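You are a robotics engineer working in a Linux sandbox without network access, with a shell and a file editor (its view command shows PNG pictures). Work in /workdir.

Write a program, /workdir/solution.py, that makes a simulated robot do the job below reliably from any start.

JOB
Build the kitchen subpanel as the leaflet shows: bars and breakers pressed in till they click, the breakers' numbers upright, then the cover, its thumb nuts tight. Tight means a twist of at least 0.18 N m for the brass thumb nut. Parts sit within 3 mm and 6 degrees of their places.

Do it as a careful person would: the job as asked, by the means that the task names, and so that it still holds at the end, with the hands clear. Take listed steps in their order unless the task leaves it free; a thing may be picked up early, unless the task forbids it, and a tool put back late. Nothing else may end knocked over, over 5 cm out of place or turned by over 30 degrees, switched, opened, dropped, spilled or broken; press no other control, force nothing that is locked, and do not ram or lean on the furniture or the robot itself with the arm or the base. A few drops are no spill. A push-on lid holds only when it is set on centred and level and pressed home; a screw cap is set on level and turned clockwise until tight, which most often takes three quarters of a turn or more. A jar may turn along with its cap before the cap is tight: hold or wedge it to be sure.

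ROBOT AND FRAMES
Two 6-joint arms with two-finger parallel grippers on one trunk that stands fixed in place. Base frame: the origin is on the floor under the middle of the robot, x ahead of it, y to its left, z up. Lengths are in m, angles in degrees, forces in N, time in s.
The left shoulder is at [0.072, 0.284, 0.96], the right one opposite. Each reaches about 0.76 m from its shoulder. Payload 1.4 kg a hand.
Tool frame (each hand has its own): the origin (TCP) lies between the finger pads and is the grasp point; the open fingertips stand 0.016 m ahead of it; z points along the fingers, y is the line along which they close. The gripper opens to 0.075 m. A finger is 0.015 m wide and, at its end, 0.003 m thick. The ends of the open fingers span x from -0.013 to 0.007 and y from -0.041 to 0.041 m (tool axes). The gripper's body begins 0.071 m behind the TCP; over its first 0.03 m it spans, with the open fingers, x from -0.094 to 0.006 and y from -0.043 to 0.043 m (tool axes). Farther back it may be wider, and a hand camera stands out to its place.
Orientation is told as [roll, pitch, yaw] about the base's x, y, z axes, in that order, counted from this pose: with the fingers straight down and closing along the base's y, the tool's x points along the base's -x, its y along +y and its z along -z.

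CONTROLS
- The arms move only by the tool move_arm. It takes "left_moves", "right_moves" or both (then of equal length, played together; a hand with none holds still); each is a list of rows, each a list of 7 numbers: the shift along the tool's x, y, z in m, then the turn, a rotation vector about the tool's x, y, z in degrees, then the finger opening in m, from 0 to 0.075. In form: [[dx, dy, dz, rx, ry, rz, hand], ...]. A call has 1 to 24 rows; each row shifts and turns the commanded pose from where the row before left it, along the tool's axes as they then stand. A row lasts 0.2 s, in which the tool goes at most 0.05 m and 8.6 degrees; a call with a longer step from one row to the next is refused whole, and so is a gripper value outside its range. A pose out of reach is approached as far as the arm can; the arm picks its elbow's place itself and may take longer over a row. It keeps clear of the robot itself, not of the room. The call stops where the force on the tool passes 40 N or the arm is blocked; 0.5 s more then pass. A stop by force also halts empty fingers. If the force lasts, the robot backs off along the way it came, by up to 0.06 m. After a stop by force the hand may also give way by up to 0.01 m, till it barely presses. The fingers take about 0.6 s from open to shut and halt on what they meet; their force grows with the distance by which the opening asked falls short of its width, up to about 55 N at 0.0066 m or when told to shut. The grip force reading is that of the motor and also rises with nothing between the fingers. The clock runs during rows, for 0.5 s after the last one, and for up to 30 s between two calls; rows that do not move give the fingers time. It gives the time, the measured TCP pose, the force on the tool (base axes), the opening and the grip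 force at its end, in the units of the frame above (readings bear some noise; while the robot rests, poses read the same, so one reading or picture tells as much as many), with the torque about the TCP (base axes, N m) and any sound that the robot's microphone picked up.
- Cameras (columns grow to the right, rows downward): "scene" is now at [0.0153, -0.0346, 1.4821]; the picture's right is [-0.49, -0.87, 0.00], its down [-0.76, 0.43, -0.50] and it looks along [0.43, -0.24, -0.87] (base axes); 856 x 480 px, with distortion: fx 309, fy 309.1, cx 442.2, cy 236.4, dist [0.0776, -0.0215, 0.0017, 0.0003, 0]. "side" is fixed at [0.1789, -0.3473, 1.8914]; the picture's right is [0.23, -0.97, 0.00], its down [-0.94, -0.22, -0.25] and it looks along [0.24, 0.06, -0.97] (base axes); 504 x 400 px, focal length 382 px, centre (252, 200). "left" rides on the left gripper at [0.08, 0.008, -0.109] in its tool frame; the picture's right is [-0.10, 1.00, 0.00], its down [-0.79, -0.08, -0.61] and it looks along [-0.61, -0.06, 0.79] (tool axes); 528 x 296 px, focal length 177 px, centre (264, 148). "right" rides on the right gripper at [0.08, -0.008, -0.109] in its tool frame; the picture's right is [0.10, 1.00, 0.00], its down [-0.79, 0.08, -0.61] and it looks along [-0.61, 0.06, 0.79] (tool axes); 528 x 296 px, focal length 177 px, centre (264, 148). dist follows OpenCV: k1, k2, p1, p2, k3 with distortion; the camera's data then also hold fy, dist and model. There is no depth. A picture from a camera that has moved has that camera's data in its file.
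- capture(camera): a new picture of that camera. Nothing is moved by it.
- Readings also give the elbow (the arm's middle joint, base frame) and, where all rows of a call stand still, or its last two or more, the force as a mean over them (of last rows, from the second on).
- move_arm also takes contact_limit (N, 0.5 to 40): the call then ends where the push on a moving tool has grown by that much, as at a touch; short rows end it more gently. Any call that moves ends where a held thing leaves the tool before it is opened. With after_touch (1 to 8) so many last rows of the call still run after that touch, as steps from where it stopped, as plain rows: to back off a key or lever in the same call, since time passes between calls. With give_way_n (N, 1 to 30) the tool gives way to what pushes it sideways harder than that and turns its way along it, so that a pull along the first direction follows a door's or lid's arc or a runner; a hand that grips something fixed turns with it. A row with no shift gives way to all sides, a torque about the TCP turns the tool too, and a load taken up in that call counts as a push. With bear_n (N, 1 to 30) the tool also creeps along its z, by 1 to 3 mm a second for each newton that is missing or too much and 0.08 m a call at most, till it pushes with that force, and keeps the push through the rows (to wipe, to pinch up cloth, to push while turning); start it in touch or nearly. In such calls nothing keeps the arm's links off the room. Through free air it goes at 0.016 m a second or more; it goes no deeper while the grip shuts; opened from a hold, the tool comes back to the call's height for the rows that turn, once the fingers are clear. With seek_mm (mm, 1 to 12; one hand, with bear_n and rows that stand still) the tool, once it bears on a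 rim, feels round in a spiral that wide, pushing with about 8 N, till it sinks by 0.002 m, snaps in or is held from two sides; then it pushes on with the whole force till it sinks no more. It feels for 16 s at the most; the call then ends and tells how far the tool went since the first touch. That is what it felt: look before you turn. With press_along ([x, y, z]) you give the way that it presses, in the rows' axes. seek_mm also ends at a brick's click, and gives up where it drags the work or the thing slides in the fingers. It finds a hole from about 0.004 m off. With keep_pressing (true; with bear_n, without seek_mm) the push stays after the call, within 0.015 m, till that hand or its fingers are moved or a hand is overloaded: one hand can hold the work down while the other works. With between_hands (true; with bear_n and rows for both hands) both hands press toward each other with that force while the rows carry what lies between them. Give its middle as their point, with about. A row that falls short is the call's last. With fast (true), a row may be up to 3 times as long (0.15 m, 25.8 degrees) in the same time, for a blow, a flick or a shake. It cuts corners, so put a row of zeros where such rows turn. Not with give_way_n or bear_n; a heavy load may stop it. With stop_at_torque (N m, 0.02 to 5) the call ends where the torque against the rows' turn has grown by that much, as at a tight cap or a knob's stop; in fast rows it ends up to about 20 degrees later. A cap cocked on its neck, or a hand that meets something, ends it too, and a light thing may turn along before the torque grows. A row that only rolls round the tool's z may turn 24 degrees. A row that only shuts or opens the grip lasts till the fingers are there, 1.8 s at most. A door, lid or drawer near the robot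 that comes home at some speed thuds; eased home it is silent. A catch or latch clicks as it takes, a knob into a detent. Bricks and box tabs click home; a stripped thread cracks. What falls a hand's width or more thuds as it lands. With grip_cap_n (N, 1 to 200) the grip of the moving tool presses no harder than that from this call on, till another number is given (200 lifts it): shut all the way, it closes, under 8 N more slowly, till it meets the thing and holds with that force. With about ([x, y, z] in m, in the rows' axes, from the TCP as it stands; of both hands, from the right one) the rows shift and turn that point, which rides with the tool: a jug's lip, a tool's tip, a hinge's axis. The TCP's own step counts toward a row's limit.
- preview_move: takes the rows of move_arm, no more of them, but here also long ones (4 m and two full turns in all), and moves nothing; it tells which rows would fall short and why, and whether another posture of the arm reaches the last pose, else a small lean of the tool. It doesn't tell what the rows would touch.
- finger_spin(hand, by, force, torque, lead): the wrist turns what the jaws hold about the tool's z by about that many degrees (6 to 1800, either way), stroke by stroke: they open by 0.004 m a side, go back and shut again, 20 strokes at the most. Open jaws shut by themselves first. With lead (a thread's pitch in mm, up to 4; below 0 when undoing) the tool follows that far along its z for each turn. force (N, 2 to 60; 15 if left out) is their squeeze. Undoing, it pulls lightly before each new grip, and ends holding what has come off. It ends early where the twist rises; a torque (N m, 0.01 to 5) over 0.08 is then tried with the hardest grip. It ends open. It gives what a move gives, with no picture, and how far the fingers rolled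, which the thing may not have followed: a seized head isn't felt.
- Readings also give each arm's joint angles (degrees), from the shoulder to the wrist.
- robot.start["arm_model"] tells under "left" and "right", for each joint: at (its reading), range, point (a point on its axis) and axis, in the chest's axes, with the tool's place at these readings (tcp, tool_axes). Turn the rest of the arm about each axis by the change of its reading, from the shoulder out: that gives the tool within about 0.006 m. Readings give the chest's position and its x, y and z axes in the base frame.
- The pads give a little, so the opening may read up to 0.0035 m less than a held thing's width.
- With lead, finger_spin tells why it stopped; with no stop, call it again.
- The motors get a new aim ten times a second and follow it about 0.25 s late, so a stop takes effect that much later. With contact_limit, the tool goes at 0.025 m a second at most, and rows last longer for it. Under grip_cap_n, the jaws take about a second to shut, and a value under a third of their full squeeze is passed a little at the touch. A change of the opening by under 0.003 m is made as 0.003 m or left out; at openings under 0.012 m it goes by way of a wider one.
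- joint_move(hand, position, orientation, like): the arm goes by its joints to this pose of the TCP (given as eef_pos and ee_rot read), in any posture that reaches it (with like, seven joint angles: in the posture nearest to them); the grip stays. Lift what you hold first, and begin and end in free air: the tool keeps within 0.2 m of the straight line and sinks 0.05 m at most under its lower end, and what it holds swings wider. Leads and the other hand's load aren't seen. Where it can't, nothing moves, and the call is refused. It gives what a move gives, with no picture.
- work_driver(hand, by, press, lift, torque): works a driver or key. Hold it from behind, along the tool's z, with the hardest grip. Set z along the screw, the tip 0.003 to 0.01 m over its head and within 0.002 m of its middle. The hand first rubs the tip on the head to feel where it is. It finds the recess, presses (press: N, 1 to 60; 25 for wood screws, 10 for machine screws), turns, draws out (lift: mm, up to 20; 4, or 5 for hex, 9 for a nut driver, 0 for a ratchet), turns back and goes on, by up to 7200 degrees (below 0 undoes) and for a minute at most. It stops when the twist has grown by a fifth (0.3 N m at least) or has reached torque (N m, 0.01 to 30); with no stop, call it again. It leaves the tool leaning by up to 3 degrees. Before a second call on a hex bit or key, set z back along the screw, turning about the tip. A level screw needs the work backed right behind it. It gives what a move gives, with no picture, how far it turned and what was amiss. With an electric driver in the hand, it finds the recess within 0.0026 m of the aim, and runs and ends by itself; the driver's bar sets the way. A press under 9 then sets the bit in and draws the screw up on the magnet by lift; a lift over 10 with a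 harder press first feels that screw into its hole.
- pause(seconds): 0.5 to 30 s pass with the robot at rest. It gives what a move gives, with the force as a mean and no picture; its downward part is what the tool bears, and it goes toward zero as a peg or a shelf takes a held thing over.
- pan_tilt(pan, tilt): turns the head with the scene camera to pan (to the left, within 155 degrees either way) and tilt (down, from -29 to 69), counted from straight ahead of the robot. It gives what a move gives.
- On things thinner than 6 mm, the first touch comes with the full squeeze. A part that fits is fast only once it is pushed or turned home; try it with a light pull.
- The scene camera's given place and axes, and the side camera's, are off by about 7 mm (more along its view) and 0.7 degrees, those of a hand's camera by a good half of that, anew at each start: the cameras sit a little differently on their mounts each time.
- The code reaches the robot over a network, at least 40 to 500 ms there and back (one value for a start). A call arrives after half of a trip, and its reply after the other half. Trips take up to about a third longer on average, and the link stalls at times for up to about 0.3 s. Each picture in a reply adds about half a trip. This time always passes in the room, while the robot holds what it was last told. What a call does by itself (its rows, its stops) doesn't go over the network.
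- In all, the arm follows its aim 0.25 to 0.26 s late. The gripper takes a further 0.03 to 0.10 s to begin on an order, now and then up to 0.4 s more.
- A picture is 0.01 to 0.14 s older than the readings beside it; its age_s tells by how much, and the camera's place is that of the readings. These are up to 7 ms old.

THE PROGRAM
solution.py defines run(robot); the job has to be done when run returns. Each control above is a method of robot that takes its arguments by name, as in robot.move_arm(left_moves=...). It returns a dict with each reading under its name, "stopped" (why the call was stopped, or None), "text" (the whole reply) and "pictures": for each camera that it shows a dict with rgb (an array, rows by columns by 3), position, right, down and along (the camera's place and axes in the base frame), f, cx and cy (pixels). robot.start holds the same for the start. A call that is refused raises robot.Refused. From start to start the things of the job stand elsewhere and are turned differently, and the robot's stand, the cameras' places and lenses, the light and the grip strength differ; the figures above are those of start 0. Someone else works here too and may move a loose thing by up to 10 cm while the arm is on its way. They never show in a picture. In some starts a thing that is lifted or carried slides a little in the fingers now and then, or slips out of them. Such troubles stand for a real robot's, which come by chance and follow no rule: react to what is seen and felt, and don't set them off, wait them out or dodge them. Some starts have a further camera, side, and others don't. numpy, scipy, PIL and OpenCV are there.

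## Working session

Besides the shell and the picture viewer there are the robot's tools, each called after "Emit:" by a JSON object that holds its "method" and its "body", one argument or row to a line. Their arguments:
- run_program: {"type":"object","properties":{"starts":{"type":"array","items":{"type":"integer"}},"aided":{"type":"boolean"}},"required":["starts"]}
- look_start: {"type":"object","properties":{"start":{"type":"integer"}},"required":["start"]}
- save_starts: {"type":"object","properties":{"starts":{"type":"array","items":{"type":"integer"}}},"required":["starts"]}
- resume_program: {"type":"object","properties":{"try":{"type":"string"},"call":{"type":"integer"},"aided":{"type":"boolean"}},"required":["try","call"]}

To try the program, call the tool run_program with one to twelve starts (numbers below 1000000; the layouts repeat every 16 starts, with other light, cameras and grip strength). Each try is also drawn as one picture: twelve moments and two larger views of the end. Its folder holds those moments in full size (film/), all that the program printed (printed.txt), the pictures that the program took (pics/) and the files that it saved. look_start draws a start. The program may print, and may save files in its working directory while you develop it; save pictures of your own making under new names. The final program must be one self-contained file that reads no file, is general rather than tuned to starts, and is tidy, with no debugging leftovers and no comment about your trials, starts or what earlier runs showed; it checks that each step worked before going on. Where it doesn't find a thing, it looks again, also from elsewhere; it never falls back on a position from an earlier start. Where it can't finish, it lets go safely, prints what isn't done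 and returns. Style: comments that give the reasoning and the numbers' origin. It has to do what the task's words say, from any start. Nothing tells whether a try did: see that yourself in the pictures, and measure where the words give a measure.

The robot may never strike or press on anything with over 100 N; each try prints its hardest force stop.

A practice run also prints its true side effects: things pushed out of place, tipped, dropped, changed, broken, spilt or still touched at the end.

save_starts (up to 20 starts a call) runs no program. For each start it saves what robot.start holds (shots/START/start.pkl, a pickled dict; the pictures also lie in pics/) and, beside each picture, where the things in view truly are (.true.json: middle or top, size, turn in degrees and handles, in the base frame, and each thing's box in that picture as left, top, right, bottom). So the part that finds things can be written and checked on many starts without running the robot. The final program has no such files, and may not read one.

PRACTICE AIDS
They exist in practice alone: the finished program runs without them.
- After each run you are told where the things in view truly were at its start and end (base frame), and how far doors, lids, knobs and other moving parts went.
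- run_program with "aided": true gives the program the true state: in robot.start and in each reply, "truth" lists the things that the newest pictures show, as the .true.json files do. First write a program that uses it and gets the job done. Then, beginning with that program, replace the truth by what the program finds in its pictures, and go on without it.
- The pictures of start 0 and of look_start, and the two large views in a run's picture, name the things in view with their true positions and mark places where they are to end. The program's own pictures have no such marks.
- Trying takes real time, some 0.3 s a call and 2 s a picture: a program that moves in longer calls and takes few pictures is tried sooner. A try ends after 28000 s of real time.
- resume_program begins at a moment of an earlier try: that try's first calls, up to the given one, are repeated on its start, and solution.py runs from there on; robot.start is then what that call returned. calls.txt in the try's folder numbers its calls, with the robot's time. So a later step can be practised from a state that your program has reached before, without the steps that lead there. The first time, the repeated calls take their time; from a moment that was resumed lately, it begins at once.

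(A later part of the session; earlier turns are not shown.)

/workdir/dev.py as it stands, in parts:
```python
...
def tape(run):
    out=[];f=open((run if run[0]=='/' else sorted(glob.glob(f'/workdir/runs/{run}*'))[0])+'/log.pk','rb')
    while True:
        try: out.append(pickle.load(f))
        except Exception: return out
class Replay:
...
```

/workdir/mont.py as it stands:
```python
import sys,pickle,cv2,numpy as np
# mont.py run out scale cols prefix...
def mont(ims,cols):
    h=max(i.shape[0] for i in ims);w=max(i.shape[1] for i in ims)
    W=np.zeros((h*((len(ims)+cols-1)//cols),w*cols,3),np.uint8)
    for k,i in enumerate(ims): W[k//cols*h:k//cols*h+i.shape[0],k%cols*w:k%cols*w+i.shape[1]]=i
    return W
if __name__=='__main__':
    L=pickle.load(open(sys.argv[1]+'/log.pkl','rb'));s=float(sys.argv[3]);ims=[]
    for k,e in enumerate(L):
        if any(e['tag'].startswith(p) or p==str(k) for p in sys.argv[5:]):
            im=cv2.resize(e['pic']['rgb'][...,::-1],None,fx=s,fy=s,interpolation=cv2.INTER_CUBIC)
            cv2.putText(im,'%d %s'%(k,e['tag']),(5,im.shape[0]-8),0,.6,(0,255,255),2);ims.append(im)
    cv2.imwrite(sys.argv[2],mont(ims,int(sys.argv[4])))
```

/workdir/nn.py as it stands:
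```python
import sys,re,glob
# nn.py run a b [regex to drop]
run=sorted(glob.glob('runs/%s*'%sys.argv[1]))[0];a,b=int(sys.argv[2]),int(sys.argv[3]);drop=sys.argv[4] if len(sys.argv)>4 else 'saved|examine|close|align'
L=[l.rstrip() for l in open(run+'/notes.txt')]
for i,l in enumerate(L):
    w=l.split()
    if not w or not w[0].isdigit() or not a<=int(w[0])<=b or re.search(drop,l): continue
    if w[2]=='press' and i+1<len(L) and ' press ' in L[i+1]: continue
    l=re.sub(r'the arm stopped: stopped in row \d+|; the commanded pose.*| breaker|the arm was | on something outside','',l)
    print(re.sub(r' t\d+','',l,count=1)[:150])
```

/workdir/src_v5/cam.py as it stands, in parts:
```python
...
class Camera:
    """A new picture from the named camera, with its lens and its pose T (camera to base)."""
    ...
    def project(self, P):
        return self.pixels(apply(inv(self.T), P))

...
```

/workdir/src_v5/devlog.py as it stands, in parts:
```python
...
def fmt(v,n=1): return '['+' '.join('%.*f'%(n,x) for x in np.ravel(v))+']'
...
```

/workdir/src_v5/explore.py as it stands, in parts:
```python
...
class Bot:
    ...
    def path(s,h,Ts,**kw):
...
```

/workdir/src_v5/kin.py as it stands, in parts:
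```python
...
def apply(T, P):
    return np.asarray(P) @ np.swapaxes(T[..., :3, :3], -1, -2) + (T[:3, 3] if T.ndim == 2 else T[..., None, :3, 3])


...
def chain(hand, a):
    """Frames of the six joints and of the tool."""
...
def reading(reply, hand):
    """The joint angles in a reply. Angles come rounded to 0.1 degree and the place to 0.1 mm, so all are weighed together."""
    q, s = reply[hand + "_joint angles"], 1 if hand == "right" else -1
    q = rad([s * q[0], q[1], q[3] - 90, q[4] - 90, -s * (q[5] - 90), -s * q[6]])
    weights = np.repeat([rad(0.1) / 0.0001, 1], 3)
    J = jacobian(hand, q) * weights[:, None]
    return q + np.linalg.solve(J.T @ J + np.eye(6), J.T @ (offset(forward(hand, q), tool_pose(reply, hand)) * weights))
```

View /workdir/v/a.png

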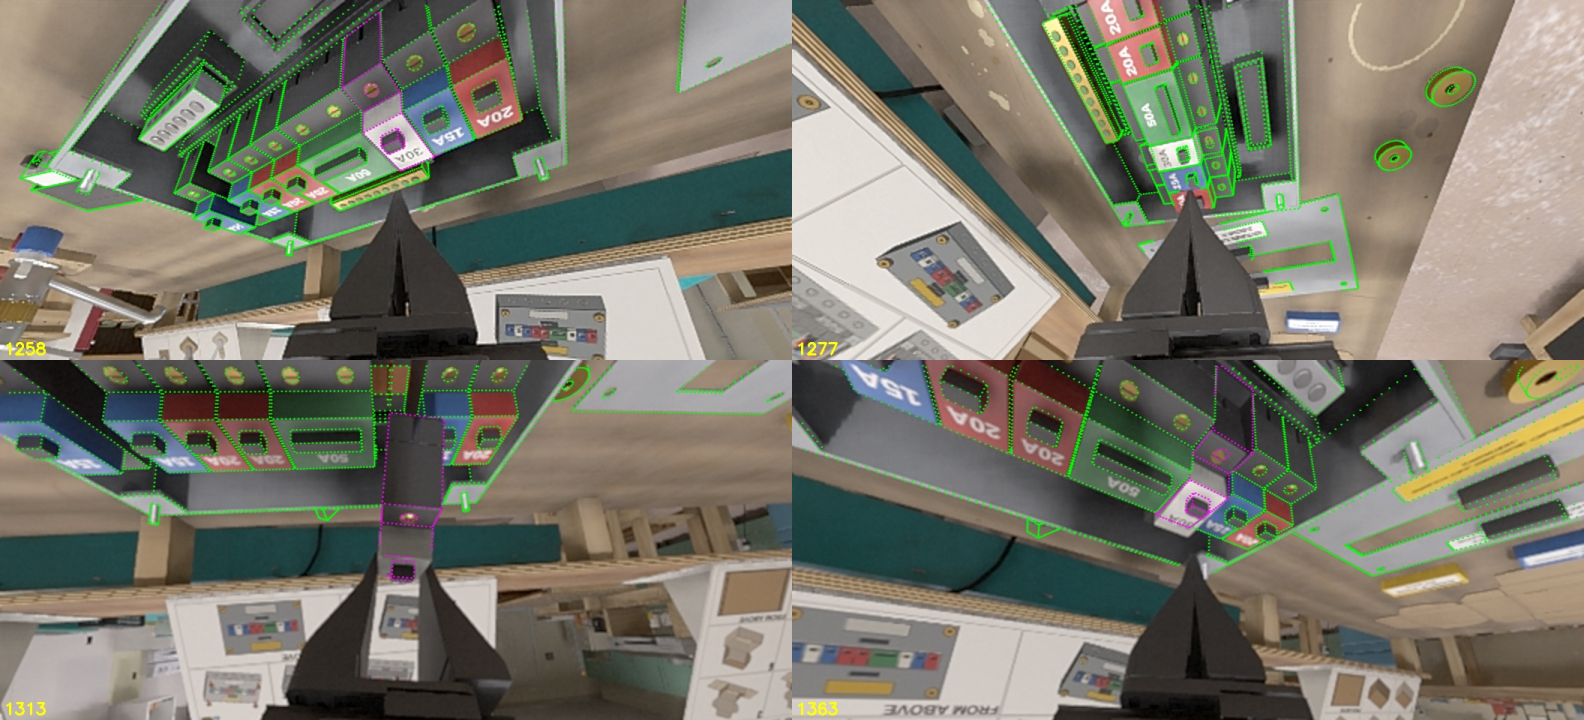

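```bash
cd /workdir; cat > prs.py <<'E'
import re,glob,sys,numpy as np
for run in sorted(glob.glob('runs/%s*'%sys.argv[1])):
    L=[l.rstrip() for l in open(run+'/notes.txt')];name='';print(run[-2:],end=': ')
    for i,l in enumerate(L):
        w=l.split()
        if len(w)>3 and w[2]=='saved': name=w[3][:3]
        if len(w)>3 and w[2]=='seated':
            P=[]
            for m in L[i+1:]:
                if ' press ' not in m: break
                P.append(m)
            if not P: continue
            v=lambda m:[np.array(x.split(),float) for x in re.findall(r'\[([^\]]*)\]',m)]
            a,b=v(P[0]),v(P[-1]);nxt=L[i+1+len(P)]
            ok='*' if 'snap' in P[-1] else ('-' if 'NOT FAST' in nxt+L[i+2+len(P)] else '+')
            print('%s %.0f%s(%.0f,%.0f)'%(name,float(P[-1].split()[3]),ok,a[1][0],a[1][1]),end='; ')
    print()
E
python prs.py 038; python prs.py 023;python prs.py 027; cat sol_t.py | head -60; grep -v '^[0-9]* t[0-9]* saved' runs/039_start18/notes.txt | cut -c1-170 | head -30; cat o1 o2 | grep runs
```

```text
16: gro 23*(1,1); gre 19*(-0,-0); red 22*(6,2); red 24*(-0,-0); red 10*(1,0); blu 18*(1,-0); blu 20*(1,-0); blu 20*(-1,-1); whi 18*(2,2); whi 20*(-0,-0); 
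17: gro 11-(2,1); neu 15*(-1,0); neu 16*(-0,0); red 18*(4,-1); 
18: gro 15-(1,-1); gro 16-(-1,-1); neu 21*(-2,1); gre 17*(-0,2); red 14*(3,-0); red 26*(3,2); red 18*(3,1); blu 25*(1,-0); blu 22*(4,2); blu 23*(-2,-0); whi 27-(3,-2); whi 28-(1,-1); 
19: neu 24*(0,0); gre 14*(1,-0); red 19+(3,-1); red 23*(-0,-0); red 14*(1,0); blu 17*(0,-0); blu 19*(1,0); blu 19*(1,1); whi 22-(4,2); whi 21*(3,2); whi 10*(1,0); 
20: gro 12-(1,0); neu 15*(-2,-1); 
21: gro 11*(2,-2); neu 26*(1,0); neu 16*(0,-0); gre 22*(-0,0); red 19*(5,-2); red 17*(1,-0); blu 23*(2,-1); blu 22*(1,-0); blu 14*(-0,-0); whi 26-(3,-2); whi 28*(-1,-1); 
22: neu 16*(2,-1); neu 15*(1,0); gre 22*(4,-2); red 19*(4,-1); red 17*(4,-1); red 21*(2,0); blu 28*(5,-2); blu 24-(2,-0); blu 24*(-0,-1); blu 22*(1,-0); whi 25-(4,-1); whi 25-(2,-1); whi 25+(4,-2); whi 14*(2,0); 
23: gro 15+(2,2); gre 22*(2,-0); red 19*(3,-0); red 18*(3,-1); red 22*(2,-1); blu 15*(1,-0); blu 20-(4,-2); 
12: gro 8+(-2,-2); neu 12*(-2,1); neu 12*(1,0); gre 28+(-2,-0); gre 28+(-0,-0); gre 28+(-0,-0); gre 28+(-6,3); gre 28+(0,-1); gre 28+(3,-2); gre 28+(-5,2); gre 28+(1,-1); gre 28+(4,-2); gre 28+(-5,2); red 20+(-3,-2); red 28+(4,-2); red 32+(-2,1); red 32*(-2,1); red 24+(2,1); red 28+(-3,-2); red 24+(-2,-1); red 24+(1,1); red 28+(-0,0); red 24+(-2,-1); red 24+(-4,-2); red 24+(4,2); 
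t2: gro 8+(-4,-3); neu 20*(4,-2); neu 16*(0,0); gre 24+(4,3); gre 28+(3,-2); gre 28+(1,-1); gre 24+(-1,0); gre 28+(3,-2); gre 24+(-3,1); red 24*(-2,1); red 28+(6,4); blu 28+(2,-1); blu 28+(-6,2); blu 32+(-2,-1); blu 32+(-2,-0); blu 32*(3,1); whi 20+(0,5); 
t5: gro 20+(-2,1); neu 12*(3,-2); neu 28*(2,-1); gre 28+(0,-1); gre 28+(-4,1); gre 28+(-3,1); gre 28+(-1,-0); gre 28+(1,-1); gre 28+(-3,1); gre 28+(-6,3); gre 28+(-6,2); gre 28+(-3,1); gre 28+(-5,2); gre 28+(-3,2); red 32+(-0,0); red 32+(1,-1); red 32+(-3,1); red 32+(1,-1); red 32+(-2,1); red 32+(-2,1); red 32+(-1,-0); red 32+(1,-0); red 32+(-4,1); red 32+(-1,-0); red 32+(-1,0); red 24+(-1,1); red 24+(-2,0); red 28+(-5,-3); blu 36+(-2,-1); blu 24+(-1,1); blu 28+(-1,-0); blu 28+(-1,-0); blu 28+(3,1); blu 28+(-2,-1); blu 28+(-0,0); blu 28+(-3,-1); blu 28+(-2,-0); blu 28+(4,2); blu 28+(-3,-1); blu 28+(-6,-2); blu 28+(-2,-0); blu 28+(-2,-1); blu 28+(-2,-0); blu 28+(-4,-2); blu 28+(4,2); blu 28+(-3,-1); whi 28+(-1,-0); whi 28+(-2,1); whi 28+(-2,1); whi 28+(-2,1); whi 36+(-4,2); 
12: gro 16*(0,0); neu 14*(0,1); neu 14*(2,2); gre 16*(2,-1); red 13*(0,1); red 21*(2,2); red 23*(3,1); blu 29*(1,-0); blu 22*(2,1); blu 13*(-0,0); whi 17*(4,-2); whi 22*(0,-0); 
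import sys,os
sys.path[:0]=['/workdir/src','/workdir']
from work import *
def run(robot):
    r=robot.start
    for k in range(5):
        T=tool_pose(r,'right');d=(T[:3,:3].T@[0.1,0.05,-1]).tolist()
        try: r=robot.move_arm(right_moves=[[0]*7]*12,bear_n=(15,22,30,30,30)[k],press_along=d,keep_pressing=True)
        except robot.Refused as e: print(e);break
        print(r['t'],r['right_eef_pos'],r['right_ft_force'],r['right_joint angles'],r['stopped'],r.get('heard'),r['text'].split('\n')[0][:160])
        if r['stopped'] or r.get('heard'): break
runs/038_start20 10grep: runs/039_start18/notes.txt: No such file or directory
```

```bash
cd /workdir; python - <<'E'
import re,glob,numpy as np
R=[]
for run in sorted(glob.glob('runs/038*')):
    for l in open(run+'/notes.txt'):
        w=l.split()
        if len(w)>3 and w[2]=='seated': hand=1 if 'left' in l else -1;first=None;lean=float(w[w.index('lean')+1])
        if len(w)>3 and w[2]=='press':
            v=[np.array(x.split(),float) for x in re.findall(r'\[([^\]]*)\]',l)]
            if first is None: first=v[1]
            if float(w[3])>12 and 'snap' not in l: R.append(np.r_[float(w[3]),(-v[2][:2]/v[2][2]-v[0][:2])*(1,-hand),v[2][2]/float(w[3]),(v[1]-first)*(1,-hand,1),first[:2]*(1,-hand),lean,v[0][0]>0])
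R=np.array(R);np.set_printoptions(precision=2,suppress=True,linewidth=150)
for lo,hi in((12,16),(16,21),(21,30)):
    m=(R[:,0]>=lo)&(R[:,0]<hi)&(R[:,-1]==0);print(m.sum(),R[m].mean(0),R[m].std(0))
E
cat o1 o2 | grep runs
```

```text
50 [13.99  0.05  0.01  1.11 -0.92 -0.28 -2.46  1.83  0.56 21.92  0.  ] [0.75 0.12 0.06 0.06 0.7  0.48 0.74 1.85 1.02 4.93 0.  ]
36 [18.13  0.06  0.03  1.07 -2.21 -0.71 -3.83  2.02  0.78 23.39  0.  ] [1.11 0.07 0.04 0.06 1.18 0.81 1.14 1.78 0.97 4.61 0.  ]
25 [23.71  0.09  0.03  1.02 -4.54 -1.67 -7.52  2.48  0.88 22.32  0.  ] [1.81 0.04 0.02 0.04 1.44 0.77 1.89 1.63 1.01 3.56 0.  ]
runs/038_start20 10
```

```bash
cd /workdir; python nn.py 038_start19 656 712 'saved|close|align|next' | cut -c1-150; python nn.py 038_start19 847 935 'saved|close|align|next|examine' | cut -c1-130; grep -h 'SETBACK.*stopped' runs/038*/notes.txt | cut -c1-200 | sed 's/; the commanded.*//' 
```

```text
656 plan red S[346 -364]-rz40/50-E-ry40/50-U
660 examine red [1.49 1.50 1.49 1.50 1.49 1.50 1.50 1.49] [3806] [0.67 0.73 0.68 0.73 0.68 0.74 0.73 0.68] 5 [-4 0 -1 -1 -0 180]
660 replan [-4.0 0.0 -1.1 -0.4 -0.0 180.0] inf
660 plan red S[342 -365]-rz20/70-E-ry40/50-U
664 examine red [1.41] [4476] [0.55] 0 [-0 0 -1 0 -0 0]
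671 gripped [-1.5 0.9 -8.6 -1.0 -0.7 -0.6] w 64.0 of 44.3, open 64 [8 6 26]
673 SETBACK red the fingers missed
675 plan red S[342 -365]-rx0/0-S-rx50/40-U-ry30/30-U
678 examine red [1.02 1.02 1.02 1.02 1.02 1.02 1.02 1.02] [4818] [0.67 0.68 0.68 0.67 0.68 0.67 0.68 0.69] 7 [-4 0 1 1 0 180]
678 replan [-4.4 0.0 1.0 0.8 0.0 180.0] inf
678 plan red S[346 -363]-rz70/20-E-ry50/40-U
681 examine red [1.16] [2415] [0.68] 0 [-3 0 -1 -0 0 0]
689 SETBACK red stopped in row 9 (right hand): the force on the tool passed its limit at 44 N (the readings are from after the stop) (hand on the robo
691 plan red S[344 -364]-rz40/50-E-ry40/50-U
694 examine red [1.48 1.49 1.49 1.48 1.49 1.48 1.48 1.49] [3706] [0.69 0.74 0.74 0.69 0.74 0.69 0.69 0.74] 7 [-2 0 -0 -0 -0 180]
694 replan [-2.0 0.0 0.0 -0.0 -0.0 180.0] inf
694 plan red S[342 -365]-rx10/10-S-rx50/40-U-ry30/30-U
697 examine red [1.57] [4526] [0.65] 0 [-4 0 0 -0 0 -0]
701 gripped [0.5 -0.3 1.0 0.3 -0.1 -0.0] w 39.2 of 40.0, open 60 [3 -4 28]
702 carry to 0 0.0
705 watch [-2.4 11.4 27.3 3.2 0.1 -0.2] held 0.56 [-0.4 0.0 0.2 0.1 0.4 -0.6]  0 0.00 T[5.7 5.6 -1.6]
710 down [1.3 0.0 2.3 0.5 -0.4 0.1] [1.0 -0.1 1.9 0.4 -0.3 0.2] [1.5 -0.3 2.6 0.4 -0.5 0.1]
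712 plan red S[353 11]-rx50/40-U-ry30/30-U
847 plan blue S[432 -480]-rx0/0-S-rx50/40-U-ry40/40-U
850 replan [0.8 0.0 19.8 0.0 -3.5 -0.0] 0.06283895930528968
850 plan blue S[452 -480]-rz0/0-S-rx50/40-U-ry40/40-U
859 gripped [1.3 -0.1 -16.0 -1.9 1.5 0.5] w 64.8 of 44.3, open 64 [0 0 24]
861 SETBACK blue the fingers missed
863 plan blue S[451 -482]-rx0/0-S-rx50/40-U-ry40/40-U
866 replan [1.0 0.0 1.8 -0.8 0.0 180.0] inf
866 plan blue S[452 -481]-rz0/0-S-rx50/40-U-ry40/40-U
875 gripped [2.0 -0.2 -16.6 -0.7 2.3 1.0] w 64.8 of 44.3, open 64 [0 0 24]
877 SETBACK blue the fingers missed
879 plan blue S[451 -482]-rx0/0-S-rx50/40-U-ry40/40-U
887 SETBACK blue stopped in row 2 (right hand): the force on the tool passed its limit at 40 N (the readings are from after the st
889 plan blue S[453 -482]-rz0/0-S-rx50/40-U-ry40/40-U
898 gripped [1.0 0.8 -16.2 -1.7 1.1 0.5] w 64.8 of 44.3, open 64 [0 0 24]
900 SETBACK blue the fingers missed
902 plan blue S[451 -482]-rz10/10-S-rx50/40-U-ry40/40-U
906 replan [3.2 0.0 -0.9 -0.0 0.1 -0.0] 0.0
906 plan blue S[450 -485]-rx0/0-S-rx50/40-U-ry40/40-U
914 gripped [1.7 0.4 -6.6 0.8 0.5 0.1] w 53.6 of 40.0, open 54 [0 0 24]
916 SETBACK blue the fingers missed
918 plan blue S[452 -481]-rz10/10-S-rx50/40-U-ry40/40-U
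921 replan [4.4 0.0 -1.6 0.0 -1.1 0.0] 0.0
921 plan blue S[451 -485]-rz10/10-S-rx50/40-U-ry40/40-U
931 gripped [-1.0 0.6 -16.8 -1.4 0.3 1.1] w 64.8 of 44.3, open 64 [0 0 28]
933 SETBACK blue the fingers missed
935 plan blue S[451 -481]-rz10/10-S-rx50/40-U-ry40/40-U
599 t1000 SETBACK neutral bar stopped in row 2 (left hand): the force on the tool passed its limit at 40 N (the readings are from after the stop)
1679 t2636 SETBACK red breaker stopped in row 1 (left hand): the held thing left the tool
1875 t2898 SETBACK red breaker stopped in row 2 (right hand): the held thing left the tool
2627 t3783 SETBACK red breaker stopped in row 3 (right hand): the held thing left the tool
689 t1398 SETBACK red breaker stopped in row 9 (right hand): the force on the tool passed its limit at 44 N (the readings are from after the stop) (hand on the robot's body)
887 t1676 SETBACK blue breaker stopped in row 2 (right hand): the force on the tool passed its limit at 40 N (the readings are from after the stop)
1068 t1931 SETBACK blue breaker stopped in row 4 (right hand): the held thing left the tool
1150 t2045 SETBACK blue breaker stopped in row 5 (right hand): the held thing left the tool
661 t972 SETBACK red breaker stopped in row 8 (right hand): the force on the tool passed its limit at 46 N (the readings are from after the stop)
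745 t1158 SETBACK blue breaker stopped in row 5 (right hand): the held thing left the tool
1697 t2414 SETBACK white breaker stopped in row 1 (left hand): the held thing left the tool
148 t291 SETBACK ground bar stopped in row 5 (left hand): the arm was blocked (hand on something outside)
1062 t2200 SETBACK blue breaker stopped in row 7 (right hand): the force on the tool passed its limit at 47 N (the readings are from after the stop)
1239 t2477 SETBACK blue breaker stopped in row 1 (left hand): the arm was blocked
1280 t2528 SETBACK blue breaker stopped in row 2 (left hand): the arm was blocked
1306 t2564 SETBACK blue breaker stopped in row 3 (left hand): the arm was blocked
1335 t2604 SETBACK blue breaker stopped in row 2 (left hand): the arm was blocked
1373 t2653 SETBACK blue breaker stopped in row 5 (left hand): the arm was blocked
1405 t2695 SETBACK blue breaker stopped in row 2 (left hand): the arm was blocked
1456 t2759 SETBACK blue breaker stopped in row 2 (left hand): the held thing left the tool
1457 t2760 SETBACK blue breaker stopped in row 1 (left hand): the held thing left the tool
1686 t3263 SETBACK blue breaker stopped in row 2 (left hand): the force on the tool passed its limit at 40 N (the readings are from after the stop)
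```

```bash
cd /workdir; cat > mx.py <<'E'
import sys,cv2,glob
from mont import mont
# mx.py cols scale RUN:n ... (nearest picture at or before n)
s=float(sys.argv[2]);ims=[]
for a in sys.argv[3:]:
    r,n=a.split(':');run=sorted(glob.glob('runs/%s*'%r))[0]
    n=max(k for k in (int(f.split('/')[-1][:-4]) for f in glob.glob(run+'/m/*.jpg')) if k<=int(n))
    ims.append(cv2.resize(cv2.imread('%s/m/%d.jpg'%(run,n)),(int(1056*s),int(480*s)),interpolation=cv2.INTER_AREA))
cv2.imwrite('v/a.png',mont(ims,int(sys.argv[1])))
E
python mx.py 2 0.7 038_start19:664 038_start19:681 038_start19:859 038_start19:866 038_start19:906 038_start19:931; python nn.py 038_start19 847 935 'saved|align|next|gripped|plan|SETB' | cut -c1-130 | head -12;  cat o1 o2 | grep runs
```

```text
850 examine blue [0.29 0.29 0.74 0.74 0.74 0.74 0.74 0.74] [4192] [0.11 0.11 0.43 0.43 0.44 0.45 0.45 0.44] 6 [-0 0 20 0 -4 -0]
850 close located 909 0.59 [1.1 0.4 -0.7] [0.8 -0.4 0.9]
853 examine blue [1.48] [5446] [0.47] 0 [-2 0 -1 0 0 0]
853 close  18 0.54 [-1.5 0.8 -1.3] [0.1 0.6 -0.9]
866 examine blue [0.69 0.69 0.69 0.69 0.69 0.69 0.21 0.23] [5025] [0.27 0.31 0.40 0.31 0.33 0.28 0.05 0.05] 2 [0 0 2 -1 0 180]
866 close located 507 0.57 [1.3 1.9 -1.6] [0.6 -0.9 1.5]
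869 examine blue [1.46] [5198] [0.52] 0 [1 0 -2 0 -1 0]
869 close  15 0.52 [-0.9 -0.2 -0.6] [0.1 0.6 -0.9]
882 examine blue [0.66 0.66 0.66 0.66 0.67 0.66 0.66 0.66] [4972] [0.26 0.24 0.26 0.25 0.36 0.25 0.28 0.34] 4 [0 0 2 -0 1 -0]
882 close located 531 0.57 [0.9 1.8 -1.6] [0.4 -1.0 1.2]
892 examine blue [1.42 1.39 1.39 1.42 1.39 1.42 1.42 1.39] [5054] [0.51 0.48 0.48 0.51 0.48 0.51 0.51 0.48] 3 [0 0 -2 0 -1 -0]
892 close  23 0.62 [-1.3 1.1 -1.7] [0.1 0.7 -1.0]
runs/038_start20 10
```

View /workdir/v/a.png

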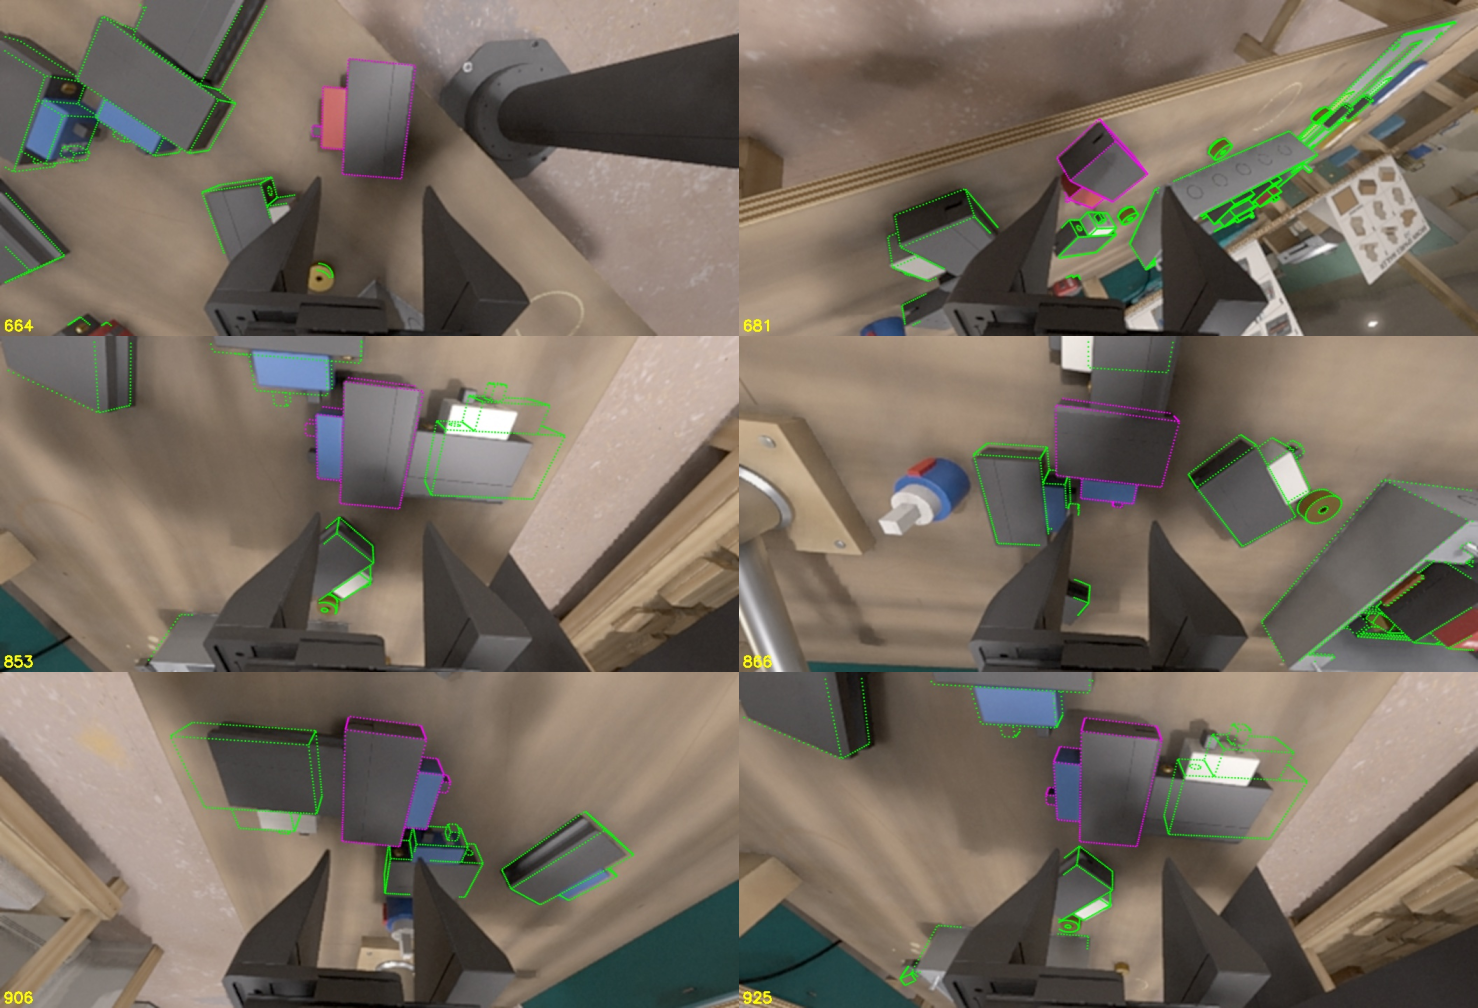

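```bash
cd /workdir; python tr.py 038_start19 665 671 | cut -c1-190; python - <<'E'
import sys;sys.path[:0]=['/workdir/src','/workdir']
import dev,pickle
from work import *
T=dev.tape('038_start19')
for e in T:
    if e['n'] in(666,670,688,689) and e['call']=='move_arm':
        r=e['r'];q=reading(r,'right');F=chain('right',q);P=apply(F[-1],[(0,0,0),(0.08,0,-.11),(-.094,0,-.08),(-.044,0,-.166)])
        print(e['n'],fmt(np.degrees(q),0),'tcp,cam,back,wrist',fmt(P*1e3,0),'j4',fmt(F[3][:3,3]*1e3,0),'elbow',fmt(F[2][:3,3]*1e3,0),r['right_ft_force'],r['text'].split('\n')[0][:150])
E
ps aux | grep mkheld | head -3; tail -2 o1 o2 | cut -c1-100
```

```text
665 r 1 dcmd [0.00 0.00 0.00 0.00 0.00 0.00] dq [-0.01 -0.06 0.06 -0.08 0.05 0.03] lag [0.02 -0.08 3.89 -3.34 -0.47 1.06] dp [0.1 0.1 0.0] q 
666 r 3 dcmd [0.14 2.97 1.81 -4.68 -0.08 0.25] dq [0.08 2.49 1.63 -4.22 -0.19 0.31] lag [0.08 0.40 4.07 -3.79 -0.37 0.99] dp [-1.3 -0.4 -23.7] q 
667 r 4 dcmd [-1.33 2.58 2.77 -5.44 -0.19 0.72] dq [-0.59 1.33 2.19 -3.84 -0.00 0.80] lag [-0.67 1.65 4.66 -5.38 -0.55 0.91] dp [-3.8 -4.1 -17.7] q 
668 r 1 dcmd [-0.41 1.12 0.65 -1.56 -0.18 -0.69] dq [-0.22 -0.11 0.33 -0.72 0.52 0.22] lag [-0.86 2.88 4.98 -6.22 -1.26 -0.01] dp [0.6 0.2 -1.8] q 
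669 r 2 dcmd [-0.02 1.61 -0.21 -0.26 -1.02 -0.57] dq [0.02 0.23 -0.30 0.42 -0.03 -0.00] lag [-0.90 4.26 5.07 -6.90 -2.25 -0.58] dp [-0.4 0.0 0.1] q 
670 r 2 dcmd [-0.05 1.60 -0.25 -0.35 -1.01 -0.57] dq [-0.05 0.24 -0.39 0.38 -0.01 -0.10] lag [-0.90 5.61 5.21 -7.63 -3.25 -1.05] dp [0.2 -0.2 0.1] q 
671 r 1 dcmd [0.12 -3.10 -0.40 1.56 2.14 1.13] dq [-0.13 -0.13 0.12 0.06 0.56 0.32] lag [-0.65 2.64 4.69 -6.12 -1.67 -0.24] dp [-0.7 0.6 0.1] q 
666 [6 48 0 -30 -10 33] tcp,cam,back,wrist [378 -320 782 355 -346 914 468 -245 823 458 -258 921] j4 [482 -256 991] elbow [276 -277 1135] [-0.3, 0.8, 0.9] t: 1366.5
670 [5 50 2 -33 -10 34] tcp,cam,back,wrist [375 -324 763 352 -352 894 464 -250 805 455 -264 903] j4 [479 -262 973] elbow [282 -280 1129] [-4.5, 3.0, 20.5] t: 1370.7
688 [-39 38 33 -56 42 30] tcp,cam,back,wrist [294 -370 760 188 -417 832 362 -449 826 291 -489 883] j4 [306 -502 955] elbow [202 -416 1168] [0.7, -2.3, -0.4] t: 1396.1
689 [-30 26 44 -68 27 35] tcp,cam,back,wrist [290 -373 755 189 -419 835 365 -403 849 298 -438 914] j4 [300 -440 988] elbow [178 -369 1197] [-1.4, 0.4, 0.8] t: 1398.4
agent     8805  0.0  0.0   4320  2608 ?        S    00:15   0:00 grep mkheldtail: option used in invalid context -- 2
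```

```bash
cd /workdir; ls runs/038_start19/film; python - <<'E'
import cv2,glob
from mont import mont
f=sorted(glob.glob('runs/038_start19/film/*'))
ims=[cv2.imread(f[5]),cv2.imread('start0/pics/000_side.png')]
print([i.shape for i in ims])
cv2.imwrite('v/a.png',mont([cv2.resize(i,(700,520)) for i in ims],2))
E
```

```text
00_0s.png
01_80s.png
02_188s.png
03_377s.png
04_663s.png
05_859s.png
06_1008s.png
07_1285s.png
08_1757s.png
09_2160s.png
10_2521s.png
11_2802s.png
[(400, 640, 3), (400, 504, 3)]
```

View /workdir/v/a.png

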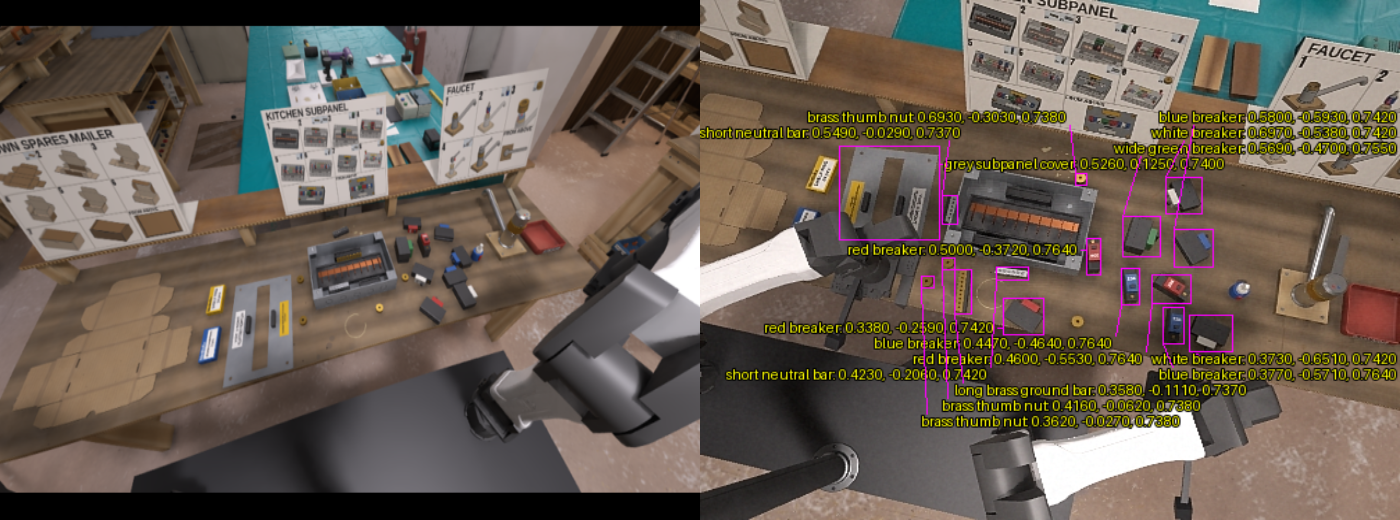

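```bash
cd /workdir; python - <<'E'
import sys;sys.path[:0]=['/workdir/src','/workdir']
import dev,pickle
from work import *
T=dev.tape('038_start19')
for e in T:
    if e['n'] in range(682,691) and e['call']=='move_arm':
        r=e['r'];M=np.array(e['kw']['right_moves']);print(e['n'],len(M),fmt(M[:,:6].sum(0)*[1e3,1e3,1e3,1,1,1],0),r['right_eef_pos'],r['right_ee_rot'],r['right_ft_force'],r['right_joint angles'])
ims=[]
for e in T:
    if e['call']=='capture' and e['cam']=='scene' and len(ims)<1:
        cam=Camera(dev.Replay(e),'scene');im=cam.rgb[...,::-1].copy()
        for z,col in((.95,(0,255,0)),(.85,(0,0,255))):
            for x in(.13,.16,.19):
                for y in np.arange(-.6,.61,.05): cv2.circle(im,tuple(cam.project(np.array([x,y,z])).round().astype(int)),2+int(abs(abs(y)-.4)<.01),col,-1)
        ims.append(im)
cv2.imwrite('v/a.png',ims[0])
E
```

```text
682 1 [0 0 0 0 0 0] [0.2933, -0.3768, 0.7995] [32.7, -18.8, -7.7] [1.8, -1.1, -1.5] [-37.2, 19.6, 0.0, 132.5, 30.0, 52.9, -35.7]
683 8 [27 -23 29 -1 -37 -47] [0.2933, -0.3768, 0.7995] [32.7, -18.8, -7.7] [2.0, -0.4, -0.8] [-37.2, 19.6, 0.0, 132.5, 30.0, 52.9, -35.7]
684 8 [27 -23 29 -1 -37 -47] [0.2933, -0.3768, 0.7995] [32.7, -18.8, -7.7] [1.6, -1.8, -0.9] [-37.2, 19.6, 0.0, 132.5, 30.0, 52.9, -35.7]
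685 8 [-11 -3 2 7 -27 -49] [0.2932, -0.3768, 0.7995] [32.7, -18.8, -7.7] [1.5, -1.1, -1.2] [-37.2, 19.6, 0.0, 132.5, 30.0, 52.9, -35.7]
686 7 [7 3 -4 -7 27 48] [0.2932, -0.3798, 0.8049] [39.0, 30.9, -28.9] [-2.9, 3.5, 1.1] [-39.0, 49.3, 0.0, 100.0, 67.8, 56.6, -10.4]
687 21 [7 -21 53 -6 -33 -49] [0.3016, -0.3815, 0.8222] [26.0, 66.0, -56.4] [3.0, -0.4, 8.4] [-43.3, 66.7, 0.0, 85.1, 90.6, 52.1, 6.8]
688 21 [1 -31 62 7 -71 -134] [0.2938, -0.37, 0.7596] [43.6, -5.3, -17.2] [0.7, -2.3, -0.4] [-39.4, 38.1, 0.0, 123.2, 34.1, 48.4, -30.1]
689 10 [-133 -40 -25 18 -18 -72] [0.29, -0.3726, 0.7553] [23.4, -13.6, 1.3] [-1.4, 0.4, 0.8] [-30.2, 26.1, 0.0, 133.6, 21.8, 63.1, -34.8]
690 1 [0 0 0 0 0 0] [0.2895, -0.3726, 0.755] [23.5, -14.5, 3.2] [0.7, -0.7, 2.7] [-30.3, 26.2, 0.0, 133.7, 22.0, 62.7, -37.0]
```

View /workdir/v/a.png

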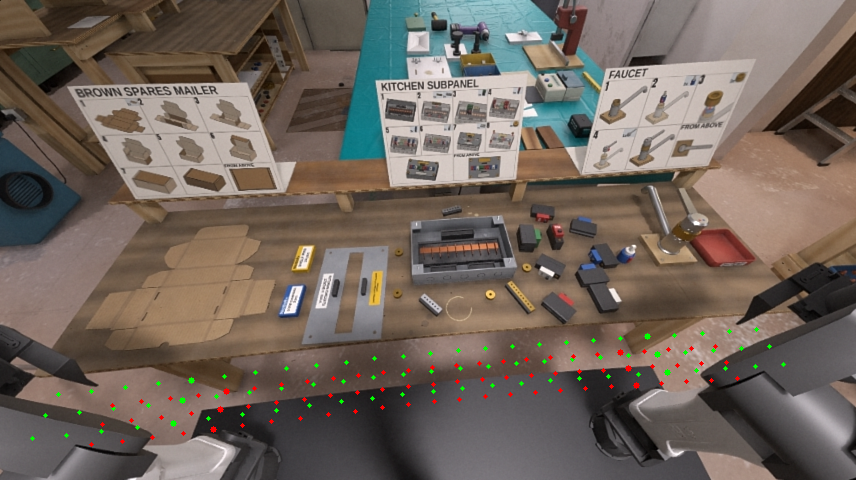

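```bash
cd /workdir; python - <<'E'
import sys;sys.path[:0]=['/workdir/src','/workdir']
import dev,pickle,glob,collections,re
from work import *
for run in sorted(glob.glob('runs/038*')):
  T=dev.tape('/workdir/'+run);c=collections.Counter();first={}
  for e in T:
    if e['call']=='move_arm':
        r=e['r'];ls=[l for l in r['text'].split('\n') if not re.match(r'(t|left_|right_|chest|head|heard)',l)]
        if run[-2:]=='19' and e['n'] in(679,680,683): print(e['n'],{k:v for k,v in r.items() if not re.match('left_|right_|chest|head|text',k)},ls)
        for l in ls:
            k=re.sub(r'[\d.]+|left|right','',l)[:130]
            if 'stopped' not in k: c[k]+=1;first.setdefault(k,[]).append(e['n'])
  print(run[-2:],[(k,v,first[k][:4]) for k,v in c.items() if k])
E
```

```text
16 [(" joints allow a turn about the tool's z of: [, -]", 916, [1, 2, 5, 7]), (" joints allow a turn about the tool's z of: [, ]", 5, [31, 407, 409, 874]), (' hand out of reach, approached as far as the arm can: row  (row : joint  at its end ( is at the shoulder); short by  m and  degree', 22, [174, 176, 178, 180])]
17 [(" joints allow a turn about the tool's z of: [, -]", 2427, [1, 2, 5, 7]), (" joints allow a turn about the tool's z of: [, ]", 30, [25, 307, 309, 310]), ('stops so far: , the hardest at  N', 2171, [355, 356, 357, 359]), (" hand out of reach, approached as far as the arm can: row  (row : the arm would meet the robot's body; short by  m and  degrees)", 1, [1191])]
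18 [(" joints allow a turn about the tool's z of: [, -]", 2092, [1, 2, 5, 7]), ('stops so far: ', 2088, [90, 91, 92, 94]), (" joints allow a turn about the tool's z of: [, ]", 61, [261, 262, 263, 264]), (' hand out of reach, approached as far as the arm can: row  (row : joint  at its end ( is at the shoulder); short by  m and  degree', 23, [263, 265, 267, 269])]
679 {'stopped': None, 't': 1382.6, "right joints allow a turn about the tool's z of": [80.0, -160.0], 'stops so far': 1} ["right joints allow a turn about the tool's z of: [80.0, -160.0]", 'stops so far: 1']
680 {'stopped': None, 't': 1385.0, 'right hand out of reach, approached as far as the arm can': "row 9 (row 9: the arm would meet the robot's body; short by 0.002 m and 4.0 degrees)", "right joints allow a turn about the tool's z of": [170.0, -80.0], 'stops so far': 1} ["right hand out of reach, approached as far as the arm can: row 9 (row 9: the arm would meet the robot's body; short by 0.002 m and 4.0 degrees)", "right joints allow a turn about the tool's z of: [170.0, -80.0]", 'stops so far: 1']
683 {'stopped': None, 't': 1387.7, 'right hand out of reach, approached as far as the arm can': "row 1 (row 1: the arm would meet the robot's body; short by 0.004 m and 8.0 degrees)", "right joints allow a turn about the tool's z of": [170.0, -80.0], 'stops so far': 1} ["right hand out of reach, approached as far as the arm can: row 1 (row 1: the arm would meet the robot's body; short by 0.004 m and 8.0 degrees)", "right joints allow a turn about the tool's z of: [170.0, -80.0]", 'stops so far: 1']
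19 [(" joints allow a turn about the tool's z of: [, -]", 1298, [1, 2, 5, 6]), (" joints allow a turn about the tool's z of: [, ]", 92, [38, 40, 42, 51]), (" hand out of reach, approached as far as the arm can: row  (row : the arm would meet the robot's body; short by  m and  degrees)", 11, [73, 534, 680, 683]), ('stops so far: ', 30, [655, 656, 657, 658]), (' hand out of reach, approached as far as the arm can: row  (row : joint  at its end ( is at the shoulder); short by  m and  degree', 1, [687]), ('stops so far: , the hardest at  N', 896, [689, 690, 691, 692])]
20 [(" joints allow a turn about the tool's z of: [, -]", 700, [1, 2, 5, 7]), ('stops so far: , the hardest at  N', 633, [133, 134, 135, 137]), (" joints allow a turn about the tool's z of: [, ]", 33, [166, 855, 856, 857]), (' hand out of reach, approached as far as the arm can: row  (row : joint  at its end ( is at the shoulder); short by  m and  degree', 41, [374, 376, 378, 380]), (" hand out of reach, approached as far as the arm can: row  (row : the arm would meet the robot's body; short by  m and  degrees)", 1, [452])]
21 [(" joints allow a turn about the tool's z of: [, -]", 2064, [1, 2, 5, 7]), (" joints allow a turn about the tool's z of: [, ]", 15, [25, 31, 511, 513]), (" hand out of reach, approached as far as the arm can: row  (row : the arm would meet the robot's body; short by  m and  degrees)", 4, [511, 513, 515, 517]), ('stops so far: , the hardest at  N', 1529, [661, 662, 663, 664])]
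22 [(" joints allow a turn about the tool's z of: [, -]", 1373, [1, 2, 5, 7]), (" joints allow a turn about the tool's z of: [, ]", 13, [25, 148, 149, 150]), (' hand out of reach, approached as far as the arm can: row  (row : the arm is stretched; short by  m and  degrees)', 1, [148]), ('stops so far: ', 1272, [148, 149, 150, 151])]
23 [(" joints allow a turn about the tool's z of: [, -]", 1296, [1, 2, 5, 7]), (" joints allow a turn about the tool's z of: [, ]", 37, [24, 347, 353, 398]), ('stops so far: ', 674, [127, 128, 129, 130]), (" hand out of reach, approached as far as the arm can: row  (row : the arm would meet the robot's body; short by  m and  degrees)", 9, [1054, 1057, 1058, 1059]), ('stops so far: , the hardest at  N', 563, [1062, 1063, 1064, 1065]), (" hand out of reach, approached as far as the arm can: row  (row : the arm can't take that pose from this posture; short by  m and ", 1, [1063])]
```

```bash
cd /workdir; python - <<'E'
import sys;sys.path[:0]=['/workdir/src','/workdir']
import dev,pickle,glob,collections,re
from work import *
for run in sorted(glob.glob('runs/038*'))+glob.glob('runs/02[37]*'):
  T=dev.tape('/workdir/'+run);last=-9
  for e in T:
    if e['call']=='move_arm':
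        r=e['r']
        for h in('left','right'):
            s=r.get(h+' hand out of reach, approached as far as the arm can','')
            if 'body' in s or 'posture' in s or 'stretched' in s:
                if e['n']-last>6:
                    q=reading(r,h);F=chain(h,q);P=apply(F[-1],[(0,0,0),(0.08,0,-.11),(-.094,0,-.08),(-.044,0,-.166)])
                    print(run[-2:],e['n'],h[0],fmt(np.degrees(q),0),'tcp,cam,back,wrist',fmt(P*1e3,0),'el',fmt(F[2][:3,3]*1e3,0),s[-62:].replace(' the robot','').replace('degrees',''))
                last=e['n']
E
```

```text
17 1191 r [57 19 50 -68 -28 86] tcp,cam,back,wrist [288 -160 801 303 -173 936 191 -89 828 194 -92 928] el [117 -211 1210] would meet's body; short by 0.009 m and 4.0 )
19 73 r [56 8 60 -112 -46 -32] tcp,cam,back,wrist [326 -93 843 191 -99 829 304 -85 964 204 -89 964] el [91 -254 1222] would meet's body; short by 0.026 m and 0.0 )
19 534 r [68 50 -12 -29 -51 -97] tcp,cam,back,wrist [314 56 815 193 117 821 314 64 938 226 109 953] el [144 -93 1129] would meet's body; short by 0.009 m and 0.0 )
19 680 r [-37 20 42 -60 37 36] tcp,cam,back,wrist [293 -377 799 181 -422 861 354 -429 894 278 -465 946] el [147 -366 1209] would meet's body; short by 0.002 m and 4.0 )
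19 955 r [62 49 -10 -35 -37 -70] tcp,cam,back,wrist [314 34 791 191 72 836 353 60 905 268 89 947] el [164 -106 1132] would meet's body; short by 0.002 m and 7.0 )
20 452 r [45 8 72 -129 -34 -34] tcp,cam,back,wrist [326 -136 814 190 -132 808 311 -151 936 211 -149 941] el [100 -260 1221] would meet's body; short by 0.006 m and 0.0 )
21 511 r [55 17 59 -85 -63 -81] tcp,cam,back,wrist [301 -178 802 187 -109 780 275 -166 922 190 -114 916] el [116 -220 1212] would meet's body; short by 0.025 m and 0.0 )
22 148 l [-15 84 -66 -58 -62 -58] tcp,cam,back,wrist [638 10 810 646 141 776 617 50 925 621 149 910] el [333 227 986] (row 5: the arm is stretched; short by 0.01 m and 1.0 )
23 1054 r [-21 6 58 -84 16 17] tcp,cam,back,wrist [302 -358 789 186 -369 858 358 -374 898 278 -383 957] el [107 -318 1222] would meet's body; short by 0.006 m and 7.0 )
23 1177 l [-35 14 54 -84 35 41] tcp,cam,back,wrist [316 207 784 194 163 826 352 189 901 267 156 940] el [129 252 1216] would meet's body; short by 0.003 m and 7.0 )
12 582 r [56 24 42 -95 -35 -36] tcp,cam,back,wrist [322 -40 787 189 -57 811 332 -24 909 237 -35 936] el [131 -193 1201] would meet's body; short by 0.002 m and 4.0 )
12 118 r [21 74 -54 -39 6 -110] tcp,cam,back,wrist [611 -30 783 579 26 903 596 -138 840 572 -107 931] el [316 -203 1032] e that pose from this posture; short by 0.0 m and 3.0 )
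```

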